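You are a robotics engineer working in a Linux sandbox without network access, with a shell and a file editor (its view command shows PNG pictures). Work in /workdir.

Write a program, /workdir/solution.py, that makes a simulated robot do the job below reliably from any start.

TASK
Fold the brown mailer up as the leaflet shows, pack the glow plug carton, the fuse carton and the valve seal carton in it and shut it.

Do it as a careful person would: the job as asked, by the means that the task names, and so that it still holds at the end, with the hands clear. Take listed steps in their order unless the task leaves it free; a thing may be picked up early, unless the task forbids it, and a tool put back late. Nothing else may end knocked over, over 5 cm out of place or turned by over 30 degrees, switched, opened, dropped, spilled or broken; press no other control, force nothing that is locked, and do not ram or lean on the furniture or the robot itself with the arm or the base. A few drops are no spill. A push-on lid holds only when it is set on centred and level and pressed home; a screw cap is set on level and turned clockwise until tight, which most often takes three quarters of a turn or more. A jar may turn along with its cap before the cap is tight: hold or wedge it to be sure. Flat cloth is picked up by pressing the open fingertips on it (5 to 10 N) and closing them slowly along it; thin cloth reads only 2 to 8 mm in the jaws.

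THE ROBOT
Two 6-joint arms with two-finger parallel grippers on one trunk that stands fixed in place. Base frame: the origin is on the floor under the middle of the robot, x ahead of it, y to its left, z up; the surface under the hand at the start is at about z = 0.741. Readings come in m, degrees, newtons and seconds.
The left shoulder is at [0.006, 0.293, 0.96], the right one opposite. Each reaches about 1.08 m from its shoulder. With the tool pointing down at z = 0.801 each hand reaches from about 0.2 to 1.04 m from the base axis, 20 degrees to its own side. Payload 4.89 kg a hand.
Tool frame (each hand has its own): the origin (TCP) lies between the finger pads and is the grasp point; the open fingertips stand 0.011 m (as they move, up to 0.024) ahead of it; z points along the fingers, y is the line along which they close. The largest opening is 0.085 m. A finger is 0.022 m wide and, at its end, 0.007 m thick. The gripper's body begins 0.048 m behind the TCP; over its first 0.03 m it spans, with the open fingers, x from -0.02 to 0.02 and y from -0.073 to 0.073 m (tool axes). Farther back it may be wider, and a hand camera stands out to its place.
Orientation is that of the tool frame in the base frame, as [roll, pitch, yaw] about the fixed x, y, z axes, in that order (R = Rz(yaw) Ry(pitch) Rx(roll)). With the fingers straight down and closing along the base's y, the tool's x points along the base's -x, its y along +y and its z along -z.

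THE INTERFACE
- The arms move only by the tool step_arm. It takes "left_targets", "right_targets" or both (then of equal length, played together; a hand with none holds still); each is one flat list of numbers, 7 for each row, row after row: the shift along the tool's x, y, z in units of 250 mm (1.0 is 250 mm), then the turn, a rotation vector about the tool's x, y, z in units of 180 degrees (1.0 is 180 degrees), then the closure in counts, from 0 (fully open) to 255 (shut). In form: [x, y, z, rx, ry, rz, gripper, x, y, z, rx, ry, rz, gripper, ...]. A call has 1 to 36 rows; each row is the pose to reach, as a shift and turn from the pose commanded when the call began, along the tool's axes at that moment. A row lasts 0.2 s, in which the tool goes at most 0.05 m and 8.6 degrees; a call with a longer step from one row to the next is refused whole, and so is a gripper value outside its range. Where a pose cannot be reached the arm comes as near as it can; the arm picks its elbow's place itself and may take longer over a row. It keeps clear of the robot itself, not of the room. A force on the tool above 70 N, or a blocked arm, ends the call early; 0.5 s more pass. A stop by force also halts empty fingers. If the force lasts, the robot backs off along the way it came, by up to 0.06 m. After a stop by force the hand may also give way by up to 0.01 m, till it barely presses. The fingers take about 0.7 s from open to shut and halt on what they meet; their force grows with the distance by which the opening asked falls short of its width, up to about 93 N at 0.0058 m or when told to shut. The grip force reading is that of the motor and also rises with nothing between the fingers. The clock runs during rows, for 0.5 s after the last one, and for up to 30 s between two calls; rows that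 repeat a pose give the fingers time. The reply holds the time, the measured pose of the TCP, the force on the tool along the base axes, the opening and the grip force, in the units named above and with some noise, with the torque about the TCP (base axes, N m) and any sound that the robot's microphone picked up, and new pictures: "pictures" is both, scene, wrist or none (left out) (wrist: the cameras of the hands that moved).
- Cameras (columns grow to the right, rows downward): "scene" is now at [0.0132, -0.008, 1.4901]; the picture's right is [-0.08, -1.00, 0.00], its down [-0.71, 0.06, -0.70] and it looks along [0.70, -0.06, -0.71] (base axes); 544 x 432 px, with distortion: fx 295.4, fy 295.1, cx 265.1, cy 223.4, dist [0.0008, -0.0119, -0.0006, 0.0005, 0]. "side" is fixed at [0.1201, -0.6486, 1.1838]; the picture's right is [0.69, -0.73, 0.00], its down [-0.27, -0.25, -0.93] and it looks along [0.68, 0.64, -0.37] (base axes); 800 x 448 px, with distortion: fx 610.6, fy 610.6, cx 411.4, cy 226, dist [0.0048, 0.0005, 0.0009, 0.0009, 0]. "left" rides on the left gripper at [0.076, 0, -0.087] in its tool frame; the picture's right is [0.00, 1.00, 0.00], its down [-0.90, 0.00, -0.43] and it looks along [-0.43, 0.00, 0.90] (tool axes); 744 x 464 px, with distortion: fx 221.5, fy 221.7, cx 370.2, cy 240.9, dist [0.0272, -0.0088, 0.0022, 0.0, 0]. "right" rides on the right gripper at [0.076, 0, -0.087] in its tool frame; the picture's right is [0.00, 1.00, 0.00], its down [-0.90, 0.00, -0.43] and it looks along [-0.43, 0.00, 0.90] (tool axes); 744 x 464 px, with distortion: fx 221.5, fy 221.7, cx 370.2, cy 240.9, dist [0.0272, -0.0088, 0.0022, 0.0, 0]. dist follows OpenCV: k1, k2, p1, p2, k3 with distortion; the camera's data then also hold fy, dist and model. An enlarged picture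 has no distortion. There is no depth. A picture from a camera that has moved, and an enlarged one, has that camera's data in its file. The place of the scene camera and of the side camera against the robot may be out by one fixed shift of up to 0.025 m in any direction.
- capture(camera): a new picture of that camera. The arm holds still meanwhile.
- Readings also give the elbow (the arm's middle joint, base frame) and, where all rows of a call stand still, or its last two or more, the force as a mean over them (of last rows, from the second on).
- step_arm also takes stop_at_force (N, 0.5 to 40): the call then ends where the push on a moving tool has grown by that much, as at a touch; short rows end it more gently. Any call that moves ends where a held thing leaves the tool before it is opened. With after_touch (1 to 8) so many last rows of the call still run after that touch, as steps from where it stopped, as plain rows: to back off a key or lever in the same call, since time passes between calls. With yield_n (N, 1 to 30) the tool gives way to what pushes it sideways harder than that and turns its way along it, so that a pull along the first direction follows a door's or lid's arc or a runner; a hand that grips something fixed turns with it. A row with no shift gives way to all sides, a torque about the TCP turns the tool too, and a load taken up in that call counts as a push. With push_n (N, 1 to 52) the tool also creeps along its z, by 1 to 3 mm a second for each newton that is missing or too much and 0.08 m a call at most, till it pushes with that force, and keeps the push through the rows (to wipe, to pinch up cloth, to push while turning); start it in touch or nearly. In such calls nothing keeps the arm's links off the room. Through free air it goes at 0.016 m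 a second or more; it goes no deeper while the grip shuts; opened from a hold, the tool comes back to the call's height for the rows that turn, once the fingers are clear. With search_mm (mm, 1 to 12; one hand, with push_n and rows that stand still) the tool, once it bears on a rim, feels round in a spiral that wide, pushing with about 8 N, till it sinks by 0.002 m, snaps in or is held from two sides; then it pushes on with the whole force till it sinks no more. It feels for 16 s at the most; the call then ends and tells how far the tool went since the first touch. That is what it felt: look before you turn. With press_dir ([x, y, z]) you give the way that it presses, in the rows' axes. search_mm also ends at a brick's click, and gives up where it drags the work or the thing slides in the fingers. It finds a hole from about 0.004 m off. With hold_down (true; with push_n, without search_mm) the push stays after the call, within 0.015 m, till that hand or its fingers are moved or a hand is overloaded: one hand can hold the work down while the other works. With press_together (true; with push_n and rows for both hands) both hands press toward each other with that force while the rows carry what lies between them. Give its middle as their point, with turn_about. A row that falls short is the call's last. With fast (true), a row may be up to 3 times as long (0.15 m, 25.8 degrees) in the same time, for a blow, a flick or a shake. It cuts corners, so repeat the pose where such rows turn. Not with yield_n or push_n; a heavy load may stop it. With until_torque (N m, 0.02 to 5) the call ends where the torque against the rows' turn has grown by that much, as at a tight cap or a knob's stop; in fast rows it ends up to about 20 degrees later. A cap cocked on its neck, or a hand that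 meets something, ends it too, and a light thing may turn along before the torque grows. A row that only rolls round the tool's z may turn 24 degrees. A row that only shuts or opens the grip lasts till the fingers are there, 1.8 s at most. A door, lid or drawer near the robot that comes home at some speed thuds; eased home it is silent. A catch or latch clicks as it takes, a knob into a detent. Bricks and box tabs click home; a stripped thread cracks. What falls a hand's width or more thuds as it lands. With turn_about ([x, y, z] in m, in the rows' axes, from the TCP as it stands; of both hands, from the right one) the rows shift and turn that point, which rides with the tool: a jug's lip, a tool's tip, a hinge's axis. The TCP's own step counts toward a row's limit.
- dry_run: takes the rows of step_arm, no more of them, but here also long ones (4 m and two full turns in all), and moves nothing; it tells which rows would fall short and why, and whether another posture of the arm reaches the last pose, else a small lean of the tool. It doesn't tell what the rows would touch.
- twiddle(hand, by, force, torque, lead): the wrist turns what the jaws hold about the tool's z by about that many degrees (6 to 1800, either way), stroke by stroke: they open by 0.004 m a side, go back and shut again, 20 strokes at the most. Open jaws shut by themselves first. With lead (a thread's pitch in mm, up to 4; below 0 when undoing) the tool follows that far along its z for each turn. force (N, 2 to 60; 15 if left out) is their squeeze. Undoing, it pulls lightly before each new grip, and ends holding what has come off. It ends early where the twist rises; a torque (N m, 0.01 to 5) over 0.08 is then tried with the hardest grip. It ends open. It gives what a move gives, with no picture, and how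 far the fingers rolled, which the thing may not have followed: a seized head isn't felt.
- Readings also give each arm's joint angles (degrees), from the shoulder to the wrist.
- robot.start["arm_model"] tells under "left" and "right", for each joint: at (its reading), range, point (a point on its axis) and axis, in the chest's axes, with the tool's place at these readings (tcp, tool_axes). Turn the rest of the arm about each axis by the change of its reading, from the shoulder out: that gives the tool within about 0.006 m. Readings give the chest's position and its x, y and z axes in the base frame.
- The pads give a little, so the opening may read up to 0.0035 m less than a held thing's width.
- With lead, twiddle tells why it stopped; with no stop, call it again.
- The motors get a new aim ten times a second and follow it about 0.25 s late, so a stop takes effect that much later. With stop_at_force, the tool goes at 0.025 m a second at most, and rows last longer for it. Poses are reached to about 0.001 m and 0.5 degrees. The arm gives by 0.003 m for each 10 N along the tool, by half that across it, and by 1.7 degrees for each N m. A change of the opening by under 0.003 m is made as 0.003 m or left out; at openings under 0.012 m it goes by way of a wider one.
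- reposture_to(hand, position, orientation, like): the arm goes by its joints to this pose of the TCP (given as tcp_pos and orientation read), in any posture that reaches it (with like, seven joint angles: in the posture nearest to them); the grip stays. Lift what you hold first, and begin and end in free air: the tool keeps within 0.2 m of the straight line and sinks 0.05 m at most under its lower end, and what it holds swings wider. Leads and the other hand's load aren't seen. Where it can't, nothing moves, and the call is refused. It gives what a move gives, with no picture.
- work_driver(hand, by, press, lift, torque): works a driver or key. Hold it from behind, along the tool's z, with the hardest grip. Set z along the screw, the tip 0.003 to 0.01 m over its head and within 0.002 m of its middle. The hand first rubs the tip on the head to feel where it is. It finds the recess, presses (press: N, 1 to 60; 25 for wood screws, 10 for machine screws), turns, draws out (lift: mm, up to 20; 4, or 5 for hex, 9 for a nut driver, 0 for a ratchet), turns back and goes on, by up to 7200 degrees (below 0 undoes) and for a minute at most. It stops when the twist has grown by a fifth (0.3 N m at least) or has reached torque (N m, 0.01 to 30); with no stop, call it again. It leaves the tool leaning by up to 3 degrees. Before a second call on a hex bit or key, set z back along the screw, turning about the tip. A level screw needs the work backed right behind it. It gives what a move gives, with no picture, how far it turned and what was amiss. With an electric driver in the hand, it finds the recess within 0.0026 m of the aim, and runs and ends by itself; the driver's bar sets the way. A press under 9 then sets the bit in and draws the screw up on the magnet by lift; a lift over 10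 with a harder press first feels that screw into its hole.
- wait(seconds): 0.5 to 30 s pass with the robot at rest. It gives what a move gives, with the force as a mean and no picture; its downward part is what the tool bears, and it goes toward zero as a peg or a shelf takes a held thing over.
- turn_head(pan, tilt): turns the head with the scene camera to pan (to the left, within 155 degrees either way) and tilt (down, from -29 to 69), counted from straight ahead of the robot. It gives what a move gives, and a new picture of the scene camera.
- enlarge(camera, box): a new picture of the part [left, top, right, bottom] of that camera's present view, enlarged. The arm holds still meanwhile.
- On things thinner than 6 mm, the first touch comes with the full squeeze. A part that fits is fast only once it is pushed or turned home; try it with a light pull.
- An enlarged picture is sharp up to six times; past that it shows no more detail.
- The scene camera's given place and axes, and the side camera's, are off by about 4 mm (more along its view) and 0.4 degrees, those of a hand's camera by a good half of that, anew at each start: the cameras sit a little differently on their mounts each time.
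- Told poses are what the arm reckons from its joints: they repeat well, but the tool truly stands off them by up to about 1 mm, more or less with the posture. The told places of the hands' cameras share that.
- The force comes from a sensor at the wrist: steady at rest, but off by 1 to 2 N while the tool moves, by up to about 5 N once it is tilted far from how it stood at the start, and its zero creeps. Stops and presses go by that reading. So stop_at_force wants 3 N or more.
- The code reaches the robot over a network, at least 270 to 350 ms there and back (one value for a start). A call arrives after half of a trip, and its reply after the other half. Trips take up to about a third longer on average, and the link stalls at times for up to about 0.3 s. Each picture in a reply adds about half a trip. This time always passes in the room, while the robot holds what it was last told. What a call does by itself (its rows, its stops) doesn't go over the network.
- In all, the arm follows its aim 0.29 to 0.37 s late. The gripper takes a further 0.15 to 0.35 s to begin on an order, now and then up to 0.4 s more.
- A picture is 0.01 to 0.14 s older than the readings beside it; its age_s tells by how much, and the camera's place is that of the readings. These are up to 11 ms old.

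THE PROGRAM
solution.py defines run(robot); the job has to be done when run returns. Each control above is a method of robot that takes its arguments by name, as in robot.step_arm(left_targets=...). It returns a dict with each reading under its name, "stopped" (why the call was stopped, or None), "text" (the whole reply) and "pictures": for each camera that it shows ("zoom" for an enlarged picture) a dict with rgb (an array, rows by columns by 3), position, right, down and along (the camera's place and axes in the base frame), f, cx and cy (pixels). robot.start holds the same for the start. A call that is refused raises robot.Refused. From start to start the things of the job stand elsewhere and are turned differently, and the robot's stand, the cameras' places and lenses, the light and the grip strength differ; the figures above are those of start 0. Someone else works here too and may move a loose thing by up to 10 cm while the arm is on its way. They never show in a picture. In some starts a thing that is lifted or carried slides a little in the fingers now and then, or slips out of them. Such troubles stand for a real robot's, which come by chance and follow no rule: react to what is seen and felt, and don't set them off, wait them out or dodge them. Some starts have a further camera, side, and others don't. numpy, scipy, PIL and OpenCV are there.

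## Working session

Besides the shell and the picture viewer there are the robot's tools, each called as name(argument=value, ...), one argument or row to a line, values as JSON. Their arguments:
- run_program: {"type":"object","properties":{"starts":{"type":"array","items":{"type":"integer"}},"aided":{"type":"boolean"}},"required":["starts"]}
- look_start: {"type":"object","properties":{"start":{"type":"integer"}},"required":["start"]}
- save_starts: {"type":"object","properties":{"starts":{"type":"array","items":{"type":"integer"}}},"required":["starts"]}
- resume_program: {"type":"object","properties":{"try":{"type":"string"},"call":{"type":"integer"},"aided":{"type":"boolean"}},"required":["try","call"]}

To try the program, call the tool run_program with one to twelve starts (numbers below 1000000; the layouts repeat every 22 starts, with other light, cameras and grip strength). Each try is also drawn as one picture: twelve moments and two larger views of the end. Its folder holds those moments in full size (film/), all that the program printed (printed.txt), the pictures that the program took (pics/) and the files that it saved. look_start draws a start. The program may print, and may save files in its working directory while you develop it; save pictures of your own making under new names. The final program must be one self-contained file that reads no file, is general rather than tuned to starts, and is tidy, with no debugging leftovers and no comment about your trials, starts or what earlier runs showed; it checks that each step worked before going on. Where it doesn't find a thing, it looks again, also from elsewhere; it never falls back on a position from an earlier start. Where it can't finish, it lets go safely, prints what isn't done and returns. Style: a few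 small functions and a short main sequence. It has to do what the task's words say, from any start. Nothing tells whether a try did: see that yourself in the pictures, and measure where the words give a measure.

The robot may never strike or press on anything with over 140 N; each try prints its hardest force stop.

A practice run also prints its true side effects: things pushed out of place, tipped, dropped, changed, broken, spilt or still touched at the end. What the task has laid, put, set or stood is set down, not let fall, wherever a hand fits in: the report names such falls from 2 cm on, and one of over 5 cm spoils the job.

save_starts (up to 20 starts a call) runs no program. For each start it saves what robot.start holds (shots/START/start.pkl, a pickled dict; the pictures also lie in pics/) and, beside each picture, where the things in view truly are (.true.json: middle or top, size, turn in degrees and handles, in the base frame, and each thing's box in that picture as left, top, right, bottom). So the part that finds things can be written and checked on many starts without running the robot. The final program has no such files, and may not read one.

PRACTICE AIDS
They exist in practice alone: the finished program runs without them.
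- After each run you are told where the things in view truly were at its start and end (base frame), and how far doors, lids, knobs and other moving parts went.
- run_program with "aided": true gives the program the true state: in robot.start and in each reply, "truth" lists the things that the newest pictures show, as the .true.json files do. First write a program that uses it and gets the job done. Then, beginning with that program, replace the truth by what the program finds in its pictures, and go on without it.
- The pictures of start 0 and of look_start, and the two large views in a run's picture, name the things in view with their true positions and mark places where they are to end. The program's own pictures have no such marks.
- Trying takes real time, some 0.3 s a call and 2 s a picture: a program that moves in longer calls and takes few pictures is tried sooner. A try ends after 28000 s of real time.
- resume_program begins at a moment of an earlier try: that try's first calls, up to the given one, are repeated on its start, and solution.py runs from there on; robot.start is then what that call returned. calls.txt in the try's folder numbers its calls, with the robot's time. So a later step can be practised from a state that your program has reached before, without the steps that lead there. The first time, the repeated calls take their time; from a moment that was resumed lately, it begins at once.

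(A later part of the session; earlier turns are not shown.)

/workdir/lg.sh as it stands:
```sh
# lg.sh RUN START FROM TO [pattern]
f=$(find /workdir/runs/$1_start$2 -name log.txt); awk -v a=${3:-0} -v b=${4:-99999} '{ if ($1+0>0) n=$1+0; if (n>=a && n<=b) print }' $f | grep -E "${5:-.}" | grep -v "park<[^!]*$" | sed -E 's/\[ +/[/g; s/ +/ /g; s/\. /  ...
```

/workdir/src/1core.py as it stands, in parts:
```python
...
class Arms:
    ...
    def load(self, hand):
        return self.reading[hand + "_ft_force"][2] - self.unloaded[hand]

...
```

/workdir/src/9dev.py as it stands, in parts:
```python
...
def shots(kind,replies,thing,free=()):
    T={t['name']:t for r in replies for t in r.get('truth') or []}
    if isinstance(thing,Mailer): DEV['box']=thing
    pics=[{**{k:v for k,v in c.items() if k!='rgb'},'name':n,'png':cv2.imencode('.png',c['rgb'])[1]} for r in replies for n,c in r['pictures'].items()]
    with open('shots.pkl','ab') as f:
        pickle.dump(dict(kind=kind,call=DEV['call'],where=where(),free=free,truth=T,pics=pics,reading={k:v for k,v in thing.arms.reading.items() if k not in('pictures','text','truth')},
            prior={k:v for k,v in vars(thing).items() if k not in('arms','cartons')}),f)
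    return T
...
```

```bash
cd /workdir && sh lg.sh 036 16 0 999 "back_wall|under_lid|LOOK|drag" 170 | tail -70
```

```text
79 155s fold_back_wall<raise_walls | l [-28.1 -34.8 11.2] F[0 -3 26] w83.2 g9 | r [60 124.9 98.6] F[1 -2 1]
80 157s fold_back_wall<raise_walls | l [-28.2 -34.6 11.2] F[-1 -3 25] w82.7 g8 | r [190.2 125 99.2] F[1 -2 2]
81 158s fold_back_wall<raise_walls | l [-28.6 -32.6 21.9] F[1 -1 0] w75.2 g2 !! stopped in row 3 (left hand): the held thing left the tool; the commanded pose is now the 
82 160s fold_back_wall<raise_walls | l [-28.3 -35 23.3] F[1 -1 0] w80.3 g0 | r [190.1 123.8 99.8] F[1 -2 1]
83 161s fold_back_wall<raise_walls | l [-28.9 -65.3 53.1] F[1 -1 0] w80.3 g0
87 LOOK true_box<fold_back_wall moved [2.2 -1.7 2.1] 2.8
88 169s press<drag_blank | l [-120.3 89.6 20.9] F[1 -1 0] | r [120.5 87.9 19 ] F[0 -2 0]
89 171s press<drag_blank | l [-120.5 89.6 8.2] F[0 -1 2] | r [120.7 86.8 7.6] F[1 -4 7]
92 180s drag_blank<lay_at_edge | l [-118.3 94.3 7.7] F[-1 -5 7] | r [121.9 86 7.5] F[-3 -1 8]
93 182s release<drag_blank | l [-120.3 89.2 33.6] F[1 -1 -1] | r [120.9 86.9 33.1] F[1 -2 0]
97 LOOK true_box<drag_blank moved [1.1 14.4 44.1] 3.0 rfe=-2
98 189s press<drag_blank | l [-119.7 88.6 20.1] F[0 -1 0] | r [120.2 88.3 20 ] F[0 -2 0]
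99 191s press<drag_blank | l [-119.6 88.4 7.7] F[0 -1 3] | r [120.3 88.5 7.6] F[1 -3 5]
102 200s drag_blank<lay_at_edge | l [-117.7 82.3 7.9] F[-2 2 5] | r [122.7 70 7.6] F[0 3 7]
103 202s release<drag_blank | l [-120.3 88.1 33 ] F[1 -1 -1] | r [119.9 88.2 33.3] F[0 -2 -1]
107 LOOK true_box<drag_blank moved [1.9 7.5 44.1] 2.3
108 209s press<drag_blank | l [-120.1 88.1 19.7] F[0 -1 0] | r [119.9 88.1 20 ] F[0 -1 0]
109 211s press<drag_blank | l [-120 88.3 8 ] F[1 -1 4] | r [119.9 88 7.6] F[1 -3 4]
113 222s drag_blank<lay_at_edge | l [-120.1 87.7 7.6] F[-1 3 8] | r [121.1 77.6 7.5] F[1 3 7]
114 223s release<drag_blank | l [-120.3 87.8 32.5] F[1 -1 -1] | r [119.9 87.5 33.5] F[0 -2 0]
118 LOOK true_box<drag_blank moved [2.1 5.5 44.1] 2.1
119 230s press<drag_blank | l [-119.5 87 19.8] F[1 0 -1] | r [119.4 88.9 21 ] F[0 -2 0]
120 232s press<drag_blank | l [-119.7 87.4 8.1] F[0 -2 3] | r [119.6 88.8 8 ] F[0 -1 2]
123 242s drag_blank<lay_at_edge | l [-119.6 87.4 7.8] F[1 0 6] | r [120 80.3 7.7] F[0 3 7]
124 243s release<drag_blank | l [-119.9 87.4 33 ] F[1 -1 -1] | r [119.4 88.2 33.7] F[0 -2 0]
128 LOOK true_box<drag_blank moved [2.2 4.5 44.1] 1.9
129 251s press<drag_blank | l [-119.4 88.9 20.5] F[1 -1 -1] | r [121 88.5 19.7] F[0 -1 0]
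130 252s press<drag_blank | l [-120 89.2 8.2] F[1 -1 2] | r [120.9 88.3 7.8] F[0 -2 4]
133 262s drag_blank<lay_at_edge | l [-119.9 89.1 8 ] F[-1 1 7] | r [121.2 82.5 7.5] F[1 2 7]
134 263s release<drag_blank | l [-119.6 88.4 33.4] F[1 -1 -1] | r [120.6 88.6 33.3] F[0 -2 -1]
138 LOOK true_box<drag_blank moved [2.4 3.5 44.1] 1.7
139 271s press<drag_blank | l [-120.2 87.5 19.5] F[1 -1 0] | r [119.9 87.2 19.8] F[0 -2 0]
140 272s press<drag_blank | l [-120.2 87.5 7.8] F[0 -2 4] | r [119.8 87.1 7.6] F[1 -3 6]
142 281s drag_blank<lay_at_edge | l [-120.2 87.5 7.6] F[0 -3 6] | r [119.9 82.1 7.8] F[0 1 6]
143 282s release<drag_blank | l [-120.1 87.2 33.6] F[1 -1 -1] | r [119.6 87.5 34.1] F[0 -2 -1]
147 LOOK true_box<drag_blank moved [2.4 3.5 44.1] 1.6
148 290s press<drag_blank | l [-120.4 88.6 19.8] F[1 -1 -1] | r [119.4 87.5 20.3] F[0 -2 0]
149 292s press<drag_blank | l [-120.1 89.1 8.2] F[1 -2 3] | r [119.2 87.4 7.7] F[0 -3 4]
152 301s drag_blank<lay_at_edge | l [-120.2 89 7.9] F[0 -3 7] | r [119.1 82.8 7.7] F[0 2 7]
153 302s release<drag_blank | l [-120.3 88.4 33.5] F[1 -1 -1] | r [119.4 87.1 33.5] F[0 -2 0]
157 LOOK true_box<drag_blank moved [2.5 2.5 44.1] 1.3
158 310s get_under_lid<fold_back_wall | l [-42.7 -64.2 32.8] F[2 -1 0] w80.7 g0 | r [190 259 45.9] F[1 -4 0]
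159 312s get_under_lid<fold_back_wall | l [-43.8 -64 12.3] F[2 -2 1] w81.2 g1
160 315s get_under_lid<fold_back_wall | r [59.5 259.8 38 ] F[1 -4 0]
161 317s get_under_lid<fold_back_wall | l [-43 -63.9 8 ] F[1 -1 1] w81.2 g3
162 321s get_under_lid<fold_back_wall | l [-29.8 -33.5 10.6] F[0 1 13] w81.6 g4
163 323s bear<get_under_lid | l [-29.6 -33.4 10.2] F[0 1 19] w82.1 g8
164 324s bear<get_under_lid | l [-29.6 -33.2 10.1] F[-2 1 26] w82.1 g8
165 330s fold_back_wall<raise_walls | l [-29.7 -33.3 10.1] F[-2 1 25] w82.5 g8 | r [59.4 21.2 187.5] F[1 -2 0]
166 336s fold_back_wall<raise_walls | l [-29.7 -33.3 10.1] F[-1 1 25] w82.5 g8 | r [59 15.1 36.8] F[1 0 1]
167 340s fold_back_wall<raise_walls | l [-29.7 -33.4 10.1] F[-1 1 25] w82.5 g8 | r [59.4 124.8 99.8] F[1 -2 1]
168 342s fold_back_wall<raise_walls | l [-29.8 -33.4 10.1] F[-1 0 26] w82.5 g8 | r [190.1 124.1 99.6] F[0 -2 1]
169 344s fold_back_wall<raise_walls | l [-30.5 -34.2 22.3] F[1 -1 0] w80.1 g0 !! stopped in row 3 (left hand): the held thing left the tool; the commanded pose is now the
170 345s fold_back_wall<raise_walls | l [-28.1 -35.5 23 ] F[0 -1 0] w80.7 g0 | r [190.5 124.1 99.5] F[1 -2 1]
171 346s fold_back_wall<raise_walls | l [-28.3 -65.2 52 ] F[1 -1 0] w80.3 g0
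175 LOOK true_box<fold_back_wall moved [-65.2 42.2 2.1] 50.5 bw=56 fw=15 l=2
176 354s get_under_lid<fold_back_wall | l [-43.1 -65.8 32.5] F[-1 -1 1] w80.3 g0 | r [180 42.1 235.4] F[0 -2 0] !! right hand out of reach, approached as far as the arm c
177 355s get_under_lid<fold_back_wall | r [173.7 48.2 231.2] F[0 -1 1] !! right hand out of reach, approached as far as the arm can: row 1 (row 1: joint 3 at its end (1 i
178 359s get_under_lid<fold_back_wall | l [-29 -36.8 11.3] F[-3 0 16] w82.5 g5
179 361s bear<get_under_lid | l [-28.8 -36.7 11 ] F[-4 2 25] w82.7 g9
180 362s bear<get_under_lid | l [-28.6 -36.7 11 ] F[-3 3 27] w82.7 g9
181 364s fold_back_wall<raise_walls | l [-28.5 -36.7 11 ] F[-3 1 29] w82.7 g9 | r [166.1 54.5 227.2] F[-1 -1 0] !! right hand out of reach, approached as far as the arm c
182 370s fold_back_wall<raise_walls | l [-28.5 -36.7 11 ] F[-2 1 29] w82.7 g9 | r [60.3 13.8 35.5] F[1 1 1]
183 372s fold_back_wall<raise_walls | l [-28.5 -36.7 11 ] F[-2 1 30] w82.7 g9 | r [59.5 26.6 90.9] F[1 0 1] !! right hand out of reach, approached as far as the arm can: 
184 374s fold_back_wall<raise_walls | l [-28.4 -36.8 11 ] F[-2 1 29] w82.7 g9 | r [64.1 25.7 91 ] F[0 0 1] !! right hand out of reach, approached as far as the arm can: r
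185 375s fold_back_wall<raise_walls | l [-30.2 -37.7 23.8] F[0 1 1] w85.1 g0 !! stopped in row 3 (left hand): the held thing left the tool; the commanded pose is now the 
186 376s fold_back_wall<raise_walls | l [-28.3 -34.7 24.1] F[0 1 1] w80.3 g0 | r [63.9 26 90.7] F[0 0 1]
187 378s fold_back_wall<raise_walls | l [-29.1 -65.3 54.1] F[0 1 1] w80.3 g0
188 379s park<fold_back_wall | l [-29.1 -64.8 92.3] F[0 1 1] w80.3 g0 | r [62.7 23.9 119.4] F[1 0 1] !! right hand out of reach, approached as far as the arm can: row 1 (
191 LOOK true_box<fold_back_wall moved [4.2 -1.4 2.1] 1.5 fw=11
```

```bash
cd /workdir && ls runs/036_start16 runs/036_start16/* | head -60; cat tools.py; cat old/base.py | head -150
```

```text
runs/036_start16/calls.txt
runs/036_start16/film.png
runs/036_start16/log.txt
runs/036_start16/printed.txt
runs/036_start16/shots.pkl
runs/036_start16/solution.py

runs/036_start16:
calls.txt
film
film.png
log.txt
pics
printed.txt
shots.pkl
solution.py

runs/036_start16/film:
00_0s.png
01_22s.png
02_39s.png
03_61s.png
04_80s.png
05_107s.png
06_136s.png
07_180s.png
08_213s.png
09_271s.png
10_317s.png
11_380s.png

runs/036_start16/pics:
000_left.json
000_left.png
000_right.json
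000_right.png
000_scene.json
000_scene.png
000_side.json
000_side.png
002_scene.json
002_scene.png
003_left.json
003_left.png
004_right.json
004_right.png
013_zoom.json
013_zoom.png
014_left.json
014_left.png
015_right.json
015_right.png
018_left.json
018_left.png
019_right.json
019_right.png
021_scene.json
021_scene.png
022_left.json
022_left.png
import numpy as np, cv2, json, pickle, glob
def load(path):
    c=json.load(open(path.replace('.png','.json')))
    c={k:(np.array(v,float) if isinstance(v,list) else v) for k,v in c.items()}
    c['rgb']=cv2.imread(path)[:,:,::-1].copy()
    return c
def project(c,P):
    d=np.asarray(P,float)-c['position']
    z=d@c['along']; z=np.where(z>1e-3,z,np.nan)
    x=d@c['right']/z; y=d@c['down']/z
    k=c.get('dist')
    if k is not None:
        r2=x*x+y*y; s=1+k[0]*r2+k[1]*r2**2+k[4]*r2**3
        x,y=x*s+2*k[2]*x*y+k[3]*(r2+2*x*x), y*s+k[2]*(r2+2*y*y)+2*k[3]*x*y
    return np.stack([c['f']*x+c['cx'],c.get('fy',c['f'])*y+c['cy']],-1)
def rect(c,org,eu,ev,ur,vr,res):
    u=np.arange(ur[0],ur[1],res); v=np.arange(vr[1],vr[0],-res)
    U,V=np.meshgrid(u,v)
    P=np.array(org)+U[...,None]*np.array(eu)+V[...,None]*np.array(ev)
    q=np.nan_to_num(project(c,P),nan=-9).astype(np.float32)
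    return cv2.remap(c['rgb'],q[...,0],q[...,1],cv2.INTER_CUBIC)
def grid(im,ur,vr,res,step=0.02):
    im=im.copy()
    for u in np.arange(np.ceil(ur[0]/step)*step,ur[1],step):
        x=int(round((u-ur[0])/res)); 
        for v in np.arange(np.ceil(vr[0]/step)*step,vr[1],step):
            cv2.drawMarker(im,(x,int(round((vr[1]-v)/res))),(0,0,255),cv2.MARKER_CROSS,5)
        cv2.putText(im,str(int(round(u*1000))),(x-12,12),0,0.4,(255,255,0),1)
    for v in np.arange(np.ceil(vr[0]/step)*step,vr[1],step):
        cv2.putText(im,str(int(round(v*1000))),(0,int(round((vr[1]-v)/res))+4),0,0.4,(255,255,0),1)
    return im
def save(p,im): cv2.imwrite(p,im[:,:,::-1])
import re, numpy as np, cv2
from scipy.spatial.transform import Rotation as Rot
np.set_printoptions(precision=1, suppress=True, linewidth=200)
HANDS=('left','right'); QUIET=[]
def V(*a): return np.array(a,float)
def sd(a): return np.sin(np.radians(a))
def cd(a): return np.cos(np.radians(a))
def turn(axis,deg): return Rot.from_rotvec(np.radians(deg)*V(*axis)).as_matrix()
UP=V(0,0,1)
def aim(lean=0,toward=0,cam=-90):
    return turn((-sd(toward),cd(toward),0),lean)@turn(UP,cam)@np.diag([1.,-1,-1])
def tip_reach(w): return np.sqrt(56.7**2-(w/2-6.4)**2)-32.3
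def pose_of(r,h): return V(*r[h+'_tcp_pos'])*1000, Rot.from_euler('xyz',r[h+'_orientation'],degrees=True).as_matrix()
class Arms:
    def __init__(s,robot):
        s.robot=robot; s.last=robot.start
        s.cmd={h:pose_of(s.last,h)+(float(np.clip(s.last[h+'_gripper_width']*1000,0,85)),) for h in HANDS}
    def rows(s,h,path):
        p0,R0,_=s.cmd[h]
        return [float(x) for p,R,w in path for x in (*(R0.T@(p-p0)/250),*(Rot.from_matrix(R0.T@R).as_rotvec()/np.pi),round(255-3*w))]
    def dense(s,h,way,step):
        p0,R0,w0=s.cmd[h]; out=[]
        for p,R,w in way:
            rv=Rot.from_matrix(R0.T@R).as_rotvec()
            n=int(max(1,np.ceil(np.linalg.norm(p-p0)/step),np.ceil(np.degrees(np.linalg.norm(rv))/8.01)))
            out+=[(p0+(p-p0)*k/n,R0@Rot.from_rotvec(rv*k/n).as_matrix(),w0+(w-w0)*k/n) for k in range(1,n+1)]
            p0,R0,w0=p,R,w
        return out
    def play(s,ways,step=45,pictures='none',**kw):
        paths={h:s.dense(h,w,step) for h,w in ways.items()}
        while any(paths.values()):
            paths={h:s.dense(h,v,48) or [s.cmd[h]] for h,v in paths.items()}
            m=max(map(len,paths.values())); n=min(m,36)
            now={h:(v+[v[-1]]*n)[:n] for h,v in paths.items()}
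            r=s.last=s.robot.step_arm(pictures=pictures if m==n else 'none',**{h+'_targets':s.rows(h,v) for h,v in now.items()},**kw)
            odd=[l[:150] for l in r['text'].split('\n') if not l.startswith(('clock','left_','right_','chest','head','stops so')) and not any(k in l for k in('joints allow','as much as was asked','picture','held thing left'))]
            if odd: print('   !',odd)
            for h,v in now.items(): s.cmd[h]=v[-1]
            if r['stopped']:
                n=int(re.search(r'row (\d+)',r['text']).group(1))-1
                for h,v in now.items(): s.cmd[h]=pose_of(r,h)+(v[n][2],)
                if 'left the tool' not in r['text']:
                    if 'stop_at_force' not in kw: raise RuntimeError(r['stopped'])
                    break
            elif 'push_n' in kw or 'out of reach' in r['text']:
                for h in now: s.cmd[h]=pose_of(r,h)+(s.cmd[h][2],)
            paths={h:v[n:] for h,v in paths.items()}
        return r
    def force(s,h): return V(*s.last[h+'_ft_force'])
HINGES={'fw':(None,(0,-56.5),(-1,0)),'bw':(None,(0,56.5),(1,0)),'l':('bw',(0,125.2),(1,0)),'tf':('l',(0,235.2),(1,0))}
for _s,_n in((1,'r'),(-1,'l')):
    for _k,_p,_u in(('fe','fw',94.9),('be','bw',94.9),('ow',None,98.3),('wt',_n+'ow',167.3),('iw',_n+'wt',174),('lw','l',87.2)):
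        HINGES[_n+_k]=(_p,(_s*_u,0),(0,-_s))
def panel(name,ang):
    if name is None: return np.eye(3),np.zeros(3)
    par,p,a=HINGES[name]; R,t=panel(par,ang); p=V(*p,1.5); Q=turn((*a,0),ang.get(name,0))
    return R@Q,t+R@(p-Q@p)
def behind(name,spot,ang,R,gap=0):
    Q,t=panel(name,ang); n=-Q[:,2]
    return Q@V(*spot,0)+t+n*(11*abs(R[:,0]@n)+6.5*abs(R[:,1]@n)+gap)
class Box:
    def __init__(s,A,o,yaw): s.A=A; s.put(o,yaw); s.ang={}
    def put(s,o,yaw): s.o=V(*o); s.yaw=yaw; s.R=turn(UP,yaw)
    def P(s,p): return s.o+s.R@V(*p)
    def loc(s,p): return s.R.T@(p-s.o)
    def pose(s,tip,R,w=0): return (s.P(V(*tip)-R[:,2]*tip_reach(w)),s.R@R,w)
    def go(s,h,*way,**kw): return s.A.play({h:[s.pose(*x) for x in way]},**kw)
    def tip(s,h):
        p,R,w=s.A.cmd[h]; return s.loc(p+R[:,2]*tip_reach(w)),s.R.T@R,w
    def shift(s,h,d,**kw):
        p,R,w=s.A.cmd[h]; return s.A.play({h:[(p+s.R@V(*d),R,w)]},**kw)
    def log(s,tag='',hs=HANDS):
        r=s.A.last; o=f"{r['clock']:.0f} {tag}"
        for h in hs:
            p,R=pose_of(r,h); w=r[h+'_gripper_width']*1000
            o+=f" | {h[0]} {s.loc(p+R[:,2]*tip_reach(w))} F{s.R.T@s.A.force(h)}"+(f' w{w:.1f}' if w>0.5 else '')
        print(o,angles(s,r))
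    def peek(s,tag='',cam='side',hs=HANDS):
        s.A.last={**s.A.last,**s.A.robot.capture(camera=cam)}; s.log(tag,hs)
def angles(B,r):
    out=[]
    if not r.get('pictures'): return ''
    for t in r.get('truth') or []:
        if 'now' in t: out.append(''.join(w[0] for w in t['name'].split()[2:])+'=%.0f'%t['now'] if abs(t['now'])>0.6 and not (QUIET and ('ear' in t['name'] or 'wall' in t['name'])) else '')
        elif t['name']=='brown mailer': out.append('M%s %.0f t%s'%(B.loc(V(*t['centre'])*1000).round(),t['yaw']-B.yaw,t['tilt']))
    return ' '.join(sorted(o for o in out if o))
def truth_pose(r):
    th={t['name']:t for t in r['truth']}
    m=th['brown mailer']; a=np.radians(m['yaw']); c=V(*m['centre']); ang=[]
    for n,t in th.items():
        if 'outer wall' in n or ('wall top' in n and abs(t['centre'][2]-c[2])<0.01):
            d=V(*t['pivot'])-c; b=np.arctan2(d[1],d[0])+(np.pi if 'left' in n else 0)
            ang.append((b-a+np.pi)%(2*np.pi)-np.pi)
    if ang: a+=np.mean(ang)
    c[2]=m['foot_top_z'][0]
    return c*1000,np.degrees(a)
def truth_angles(r): return {''.join(w[0] for w in t['name'].split()[2:]):t['now'] for t in r['truth'] if 'now' in t}
def zoom(B,cam,P,half):
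    c=B.A.robot.start['pictures'].get(cam) if B.A.robot.start.get('pictures') else None
    if c is None or cam in HANDS: c=B.A.robot.capture(camera=cam)['pictures'][cam]; B.A.robot.start.setdefault('pictures',{})[cam]=c
    d=B.P(P)/1000-c['position']; z=d@c['along']; q=V(c['f']*(d@c['right'])/z+c['cx'],c['f']*(d@c['down'])/z+c['cy'])
    h=half/1000*c['f']/z; H,W=c['rgb'].shape[:2]; hx=h*W/H
    B.A.last={**B.A.last,**B.A.robot.enlarge(camera=cam,box=[int(x) for x in (max(0,q[0]-hx),max(0,q[1]-h),min(W,q[0]+hx),min(H,q[1]+h))])}
```

```bash
cd /workdir && cat > shotlib.py <<'E'
import pickle,glob,cv2,numpy as np
def load_shots(path):
    out=[]
    with open(path if path.endswith('.pkl') else f'/workdir/runs/{path}/shots.pkl','rb') as f:
        while True:
            try: out.append(pickle.load(f))
            except EOFError: return out
def pics(s): return [{**c,'rgb':cv2.imdecode(c['png'],1)} for c in s['pics']]
E
python - <<'E'
from shotlib import *
for run in ('036_start16',):
    for s in load_shots(run):
        T=s['truth']; print(s['call'],s['kind'],len(T),[ (''.join(w[0] for w in n.split()[2:]),round(t['now'])) for n,t in T.items() if 'now' in t and (abs(t['now'])>2 or 'back wall' in n)], 'missing',18-sum('now' in t for t in T.values())-2)
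print(T['brown mailer'])
E
sh lg.sh 036 16 60 80 "." 170
```

```text
4 overview 14 [('bw', 0)] missing 7
13 box 16 [('bw', 0)] missing 5
16 calib 16 [('bw', 0)] missing 5
20 overview 14 [('bw', 0)] missing 7
22 carton 16 [('bw', 0)] missing 5
39 overview 14 [('bw', 0)] missing 7
49 box 16 [('bw', 0)] missing 5
59 box 16 [] missing 5
69 box 16 [] missing 5
87 box 16 [] missing 5
97 box 16 [] missing 5
107 box 16 [] missing 5
118 box 16 [] missing 5
128 box 16 [] missing 5
138 box 16 [] missing 5
147 box 16 [] missing 5
157 box 16 [] missing 5
175 box 16 [('bw', 56), ('fw', 15)] missing 5
191 box 16 [('fw', 11), ('bw', 56)] missing 5
{'name': 'brown mailer', 'centre': [0.766, -0.003, 0.738], 'size': [0.196, 0.113, 0.003], 'yaw': -43.0, 'tilt': 0, 'foot_top_z': [0.736, 0.739]}
60 105s press<drag_blank | l [-119.7 86.9 18.9] F[1 -1 0] | r [120.2 88.4 20.1] F[1 -2 0]
61 107s press<drag_blank | l [-119.9 87.3 7.8] F[1 -1 5] | r [120.3 88.5 7.7] F[1 -2 3]
62 108s bear<press | l [-119.9 87.3 7.7] F[1 -2 7] | r [120.4 88.4 7.5] F[1 -3 6]
63 109s bear<press | l [-119.9 87.3 7.7] F[0 -2 7] | r [120.4 88.4 7.4] F[1 -3 8]
64 116s drag_blank<lay_at_edge | l [-118.9 79.9 7.7] F[-1 0 6] | r [120.4 104.9 7.2] F[2 -5 8]
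65 117s release<drag_blank | l [-120.4 87.1 33.3] F[1 -1 -1] | r [120 88.2 33 ] F[0 -2 0]
69 LOOK true_box<drag_blank moved [-2.3 -0 2.1] -0.8
70 125s get_under_lid<fold_back_wall | l [-42.3 -64 32.8] F[2 -2 0] w80.3 g0 | r [190.6 258.6 45.2] F[1 -3 0]
71 128s get_under_lid<fold_back_wall | l [-42.6 -63.5 12.4] F[2 -1 2] w80.3 g0
72 130s get_under_lid<fold_back_wall | r [61 259 37] F[1 -4 0]
73 132s get_under_lid<fold_back_wall | l [-42.4 -64.5 9.9] F[2 -1 5] w80.7 g1
74 136s get_under_lid<fold_back_wall | l [-28.4 -34.4 12 ] F[-1 -3 15] w82.1 g8
75 138s bear<get_under_lid | l [-28.4 -34.3 11.3] F[-2 -3 22] w82.1 g9
76 139s bear<get_under_lid | l [-28.3 -34.4 11.3] F[-1 -3 25] w82.5 g8
77 145s fold_back_wall<raise_walls | l [-29 -33.6 11.3] F[0 1 26] w82.5 g7 | r [60.4 21.1 186.9] F[1 -2 1]
78 150s fold_back_wall<raise_walls | l [-28.7 -34.3 11.3] F[-2 -2 26] w82.7 g8 | r [61.7 18.7 40.3] F[3 8 10]
79 155s fold_back_wall<raise_walls | l [-28.1 -34.8 11.2] F[0 -3 26] w83.2 g9 | r [60 124.9 98.6] F[1 -2 1]
80 157s fold_back_wall<raise_walls | l [-28.2 -34.6 11.2] F[-1 -3 25] w82.7 g8 | r [190.2 125 99.2] F[1 -2 2]
```

View /workdir/runs/036_start16/film.png

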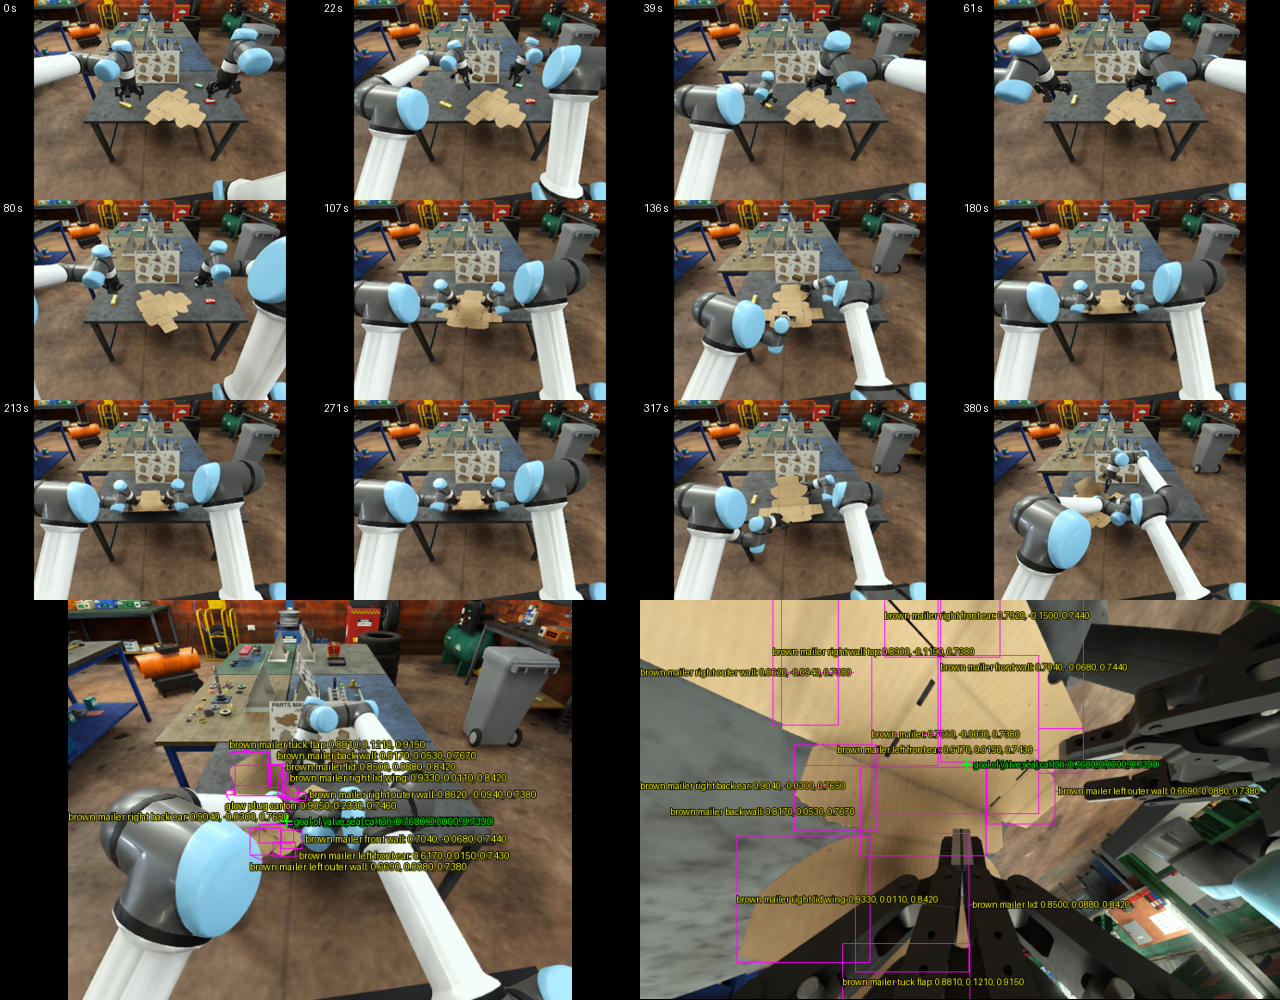

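```bash
cd /workdir && python - <<'E'
from shotlib import *
for run in ('036_start16','036_start0'):
    for s in load_shots(run)[:11]:
        T=s['truth']; print(s['call'],s['kind'],*[ ''.join(w[0] for w in n.split()[2:]) for n,t in T.items() if 'now' in t ])
s=load_shots('036_start16')[9]
for n,t in s['truth'].items(): print(t)
E
```

```text
4 overview rlw rbe rwt riw row l bw tf rfe
13 box llw tf l lbe bw low rlw lwt liw rbe lfe
16 calib rfe lbe llw row bw rwt fw low l lwt riw
20 overview rlw rbe rwt riw row l bw tf rfe
22 carton rfe riw rwt row fw rlw rbe l lfe bw tf
39 overview rlw rbe rwt riw row l bw tf rfe
49 box rlw rbe tf l fw lfe bw rfe rwt row riw
59 box riw liw rwt lfe lwt row low rbe rfe lbe fw
69 box riw liw rwt lwt lfe row low rfe rbe lbe fw
87 box rlw liw riw llw lwt rwt lfe low rbe row lbe
97 box lfe rfe riw liw rwt lwt row low fw rbe lbe
4 overview rfe riw rwt row fw rbe
14 box rbe rlw riw rwt row l bw rfe tf fw llw
17 calib rbe lfe rlw row fw bw low rwt lwt l riw
21 overview rfe riw rwt row fw rbe
31 box riw liw rwt lwt lfe low row rfe rbe lbe fw
49 box llw liw rlw riw lwt rwt low lbe row rfe lfe
58 box lfe rfe riw liw rwt lwt row low fw rbe lbe
68 box lfe rfe riw liw rwt lwt row low fw rbe lbe
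86 box llw liw lwt lbe low rfe lfe tf riw l rwt
97 box llw lbe riw liw rlw rfe rwt lwt tf row low
108 box llw rfe riw lbe tf rwt rlw row liw rbe l
{'name': 'brown mailer', 'centre': [0.712, -0.057, 0.738], 'size': [0.196, 0.113, 0.003], 'yaw': -95.0, 'tilt': 0, 'foot_top_z': [0.736, 0.739]}
{'name': 'glow plug carton', 'centre': [0.905, 0.233, 0.746], 'size': [0.108, 0.031, 0.019], 'yaw': 173.0, 'tilt': 0, 'foot_top_z': [0.736, 0.755]}
{'name': 'brown mailer inside', 'top': [0.716, -0.058, 0.739], 'size': [0.152, 0.086], 'yaw': -95.0}
{'name': 'fuse carton', 'centre': [0.796, -0.557, 0.745], 'size': [0.075, 0.048, 0.017], 'yaw': -92.0, 'tilt': 0, 'foot_top_z': [0.736, 0.754]}
{'name': 'valve seal carton', 'centre': [1.021, -0.54, 0.745], 'size': [0.066, 0.053, 0.017], 'yaw': 58.0, 'tilt': 0, 'foot_top_z': [0.736, 0.753]}
{'name': 'brown mailer right lid wing', 'centre': [0.796, -0.177, 0.856], 'handles': [[0.796, -0.203, 0.867]], 'moves': 'turns', 'axis': [-0.27, 0.02, -0.96], 'pivot': [0.798, -0.151, 0.855], 'now': 1.0, 'shut_open': [90.0, 0.0]}
{'name': 'brown mailer left inner wall', 'centre': [0.729, 0.15, 0.738], 'handles': [[0.731, 0.176, 0.738]], 'moves': 'turns', 'axis': [1.0, -0.08, 0.0], 'pivot': [0.726, 0.116, 0.738], 'now': 0.0, 'shut_open': [90.0, 0.0]}
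{'name': 'brown mailer right inner wall', 'centre': [0.695, -0.265, 0.738], 'handles': [[0.693, -0.291, 0.738]], 'moves': 'turns', 'axis': [-1.0, 0.08, 0.0], 'pivot': [0.698, -0.231, 0.738], 'now': -0.0, 'shut_open': [90.0, 0.0]}
{'name': 'brown mailer left lid wing', 'centre': [0.814, 0.047, 0.856], 'handles': [[0.819, 0.074, 0.867]], 'moves': 'turns', 'axis': [0.27, -0.02, 0.96], 'pivot': [0.812, 0.022, 0.855], 'now': 0.0, 'shut_open': [90.0, 0.0]}
{'name': 'brown mailer left wall top', 'centre': [0.726, 0.113, 0.738], 'moves': 'turns', 'axis': [1.0, -0.08, 0.0], 'pivot': [0.726, 0.11, 0.738], 'now': 0.1, 'shut_open': [90.0, 0.0]}
{'name': 'brown mailer right wall top', 'centre': [0.698, -0.228, 0.738], 'moves': 'turns', 'axis': [-1.0, 0.08, 0.0], 'pivot': [0.699, -0.224, 0.738], 'now': 0.0, 'shut_open': [90.0, 0.0]}
{'name': 'brown mailer left front ear', 'centre': [0.633, 0.07, 0.739], 'handles': [[0.638, 0.089, 0.739]], 'moves': 'turns', 'axis': [1.0, -0.08, -0.02], 'pivot': [0.628, 0.045, 0.739], 'now': 0.2, 'shut_open': [90.0, 0.0]}
{'name': 'brown mailer left outer wall', 'centre': [0.723, 0.075, 0.738], 'moves': 'turns', 'axis': [1.0, -0.08, 0.0], 'pivot': [0.72, 0.041, 0.738], 'now': 0.0, 'shut_open': [90.0, 0.0]}
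{'name': 'brown mailer right back ear', 'centre': [0.77, -0.182, 0.769], 'handles': [[0.767, -0.202, 0.765]], 'moves': 'turns', 'axis': [-0.32, 0.03, -0.95], 'pivot': [0.772, -0.157, 0.771], 'now': -1.2, 'shut_open': [90.0, 0.0]}
{'name': 'brown mailer right outer wall', 'centre': [0.701, -0.19, 0.738], 'moves': 'turns', 'axis': [-1.0, 0.08, 0.0], 'pivot': [0.704, -0.155, 0.738], 'now': 0.1, 'shut_open': [90.0, 0.0]}
{'name': 'brown mailer left back ear', 'centre': [0.789, 0.057, 0.769], 'handles': [[0.79, 0.076, 0.765]], 'moves': 'turns', 'axis': [0.32, -0.03, 0.95], 'pivot': [0.787, 0.032, 0.771], 'now': -1.2, 'shut_open': [90.0, 0.0]}
```

```bash
cd /workdir && sh lg.sh 036 14 0 999 "drag|LOOK" 190 | grep -v release | head -50
```

```text
4 LOOK true_box<survey moved [868 75 741] 59.6
13 LOOK true_box<survey moved [0 0 2.1] 0.6
20 LOOK true_box<look_for_cartons moved [0 0 2.1] -0.6
39 LOOK true_box<look_for_cartons moved [0 0 2.1] 0.0
58 LOOK true_box<look_for_cartons moved [0 0 2.1] 0.0
59 110s press<drag_blank | l [-0.5 265.6 20.6] F[-1 1 -1] | r [-133.2 0.7 20.8] F[0 1 0]
60 111s press<drag_blank | l [-0.3 265.7 7.6] F[0 1 3] | r [-133 0.9 7.6] F[0 1 2]
63 118s drag_blank<lay_at_edge | l [199.7 137.4 5.4] F[-2 4 6] | r [-87.9 209.2 5 ] F[-2 -1 3]
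68 LOOK true_box<drag_blank moved [61.7 54 2.1] 64.0
69 128s press<drag_blank | l [-0.4 265.6 20.2] F[0 0 0] | r [0.2 -91.8 19.9] F[0 1 0]
70 130s press<drag_blank | l [-0.2 266 7.8] F[-1 1 4] | r [0.1 -91.6 7.5] F[0 1 3]
73 138s drag_blank<lay_at_edge | l [159.4 34.6 5.4] F[1 4 4] | r [-192.3 72 5.2] F[2 -3 5]
78 LOOK true_box<drag_blank moved [56.6 99.2 2.1] 90.3
79 148s press<drag_blank | l [-0 265.1 20.4] F[0 1 0] | r [0.2 -92.5 19.5] F[0 1 0]
80 150s press<drag_blank | l [0.1 264.8 7.8] F[-1 1 3] | r [0.2 -92.6 7.5] F[-1 1 3]
83 158s drag_blank<lay_at_edge | l [164.9 48.5 5.6] F[2 4 6] | r [-191.5 55.2 7.2] F[2 -5 8]
88 LOOK true_box<drag_blank moved [108.3 29.3 2.1] 57.5
89 168s press<drag_blank | l [-114.9 180.9 19.8] F[0 0 0] | r [121.6 -88.7 21.5] F[0 0 0]
90 170s press<drag_blank | l [-114.8 181.1 7.7] F[-2 0 4] | r [121.4 -88.4 7.8] F[0 0 0]
94 180s drag_blank<lay_at_edge | l [45.6 212.9 7.4] F[-5 5 9] | r [-168.8 -72.5 6.5] F[1 -1 11]
99 LOOK true_box<drag_blank moved [80 74.9 2.1] 71.8
100 190s press<drag_blank | l [-114.7 180.2 20 ] F[-1 0 0] | r [133.9 -0.5 19.8] F[0 1 0]
101 192s press<drag_blank | l [-114.1 180.4 7.7] F[-1 -1 4] | r [133.8 -0.8 7.3] F[0 0 3]
104 201s drag_blank<lay_at_edge | l [54 197.1 7.5] F[-3 5 8] | r [-97.6 -72.1 7.3] F[6 0 8]
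109 LOOK true_box<drag_blank moved [74 84.6 2.1] 76.0
110 211s press<drag_blank | l [-115.1 180.1 19.6] F[-1 0 0] | r [133.5 -1 19.3] F[-1 0 0]
111 213s press<drag_blank | l [-115.2 179.9 7.7] F[-2 0 4] | r [133.6 -1.3 7.4] F[-1 0 3]
114 222s drag_blank<lay_at_edge | l [45.5 210.1 7.4] F[-4 7 9] | r [-64.8 -78.8 7.6] F[5 1 7]
119 LOOK true_box<drag_blank moved [73.5 78.6 2.1] 73.7
120 232s press<drag_blank | l [-114.7 180.9 19.8] F[0 -1 0] | r [133.8 -0.3 21 ] F[-1 0 0]
121 234s press<drag_blank | l [-114.8 180.9 7.8] F[-1 -1 4] | r [133.8 -0.2 7.7] F[0 0 1]
124 244s drag_blank<lay_at_edge | l [43.5 213.2 7.4] F[-5 5 9] | r [-55.9 -79.3 7.3] F[5 1 8]
129 LOOK true_box<drag_blank moved [73.1 73.6 2.1] 71.8
130 254s press<drag_blank | l [-114.9 181 19.7] F[0 -1 -1] | r [133.4 -1.5 19.2] F[0 0 0]
131 256s press<drag_blank | l [-114.8 181.2 7.6] F[-1 0 4] | r [133.2 -1.6 7.4] F[1 1 3]
134 265s drag_blank<lay_at_edge | l [41.4 216.8 7.5] F[-5 5 9] | r [-49.4 -80.5 7.3] F[4 1 7]
139 LOOK true_box<drag_blank moved [73 71.6 2.1] 70.8
```

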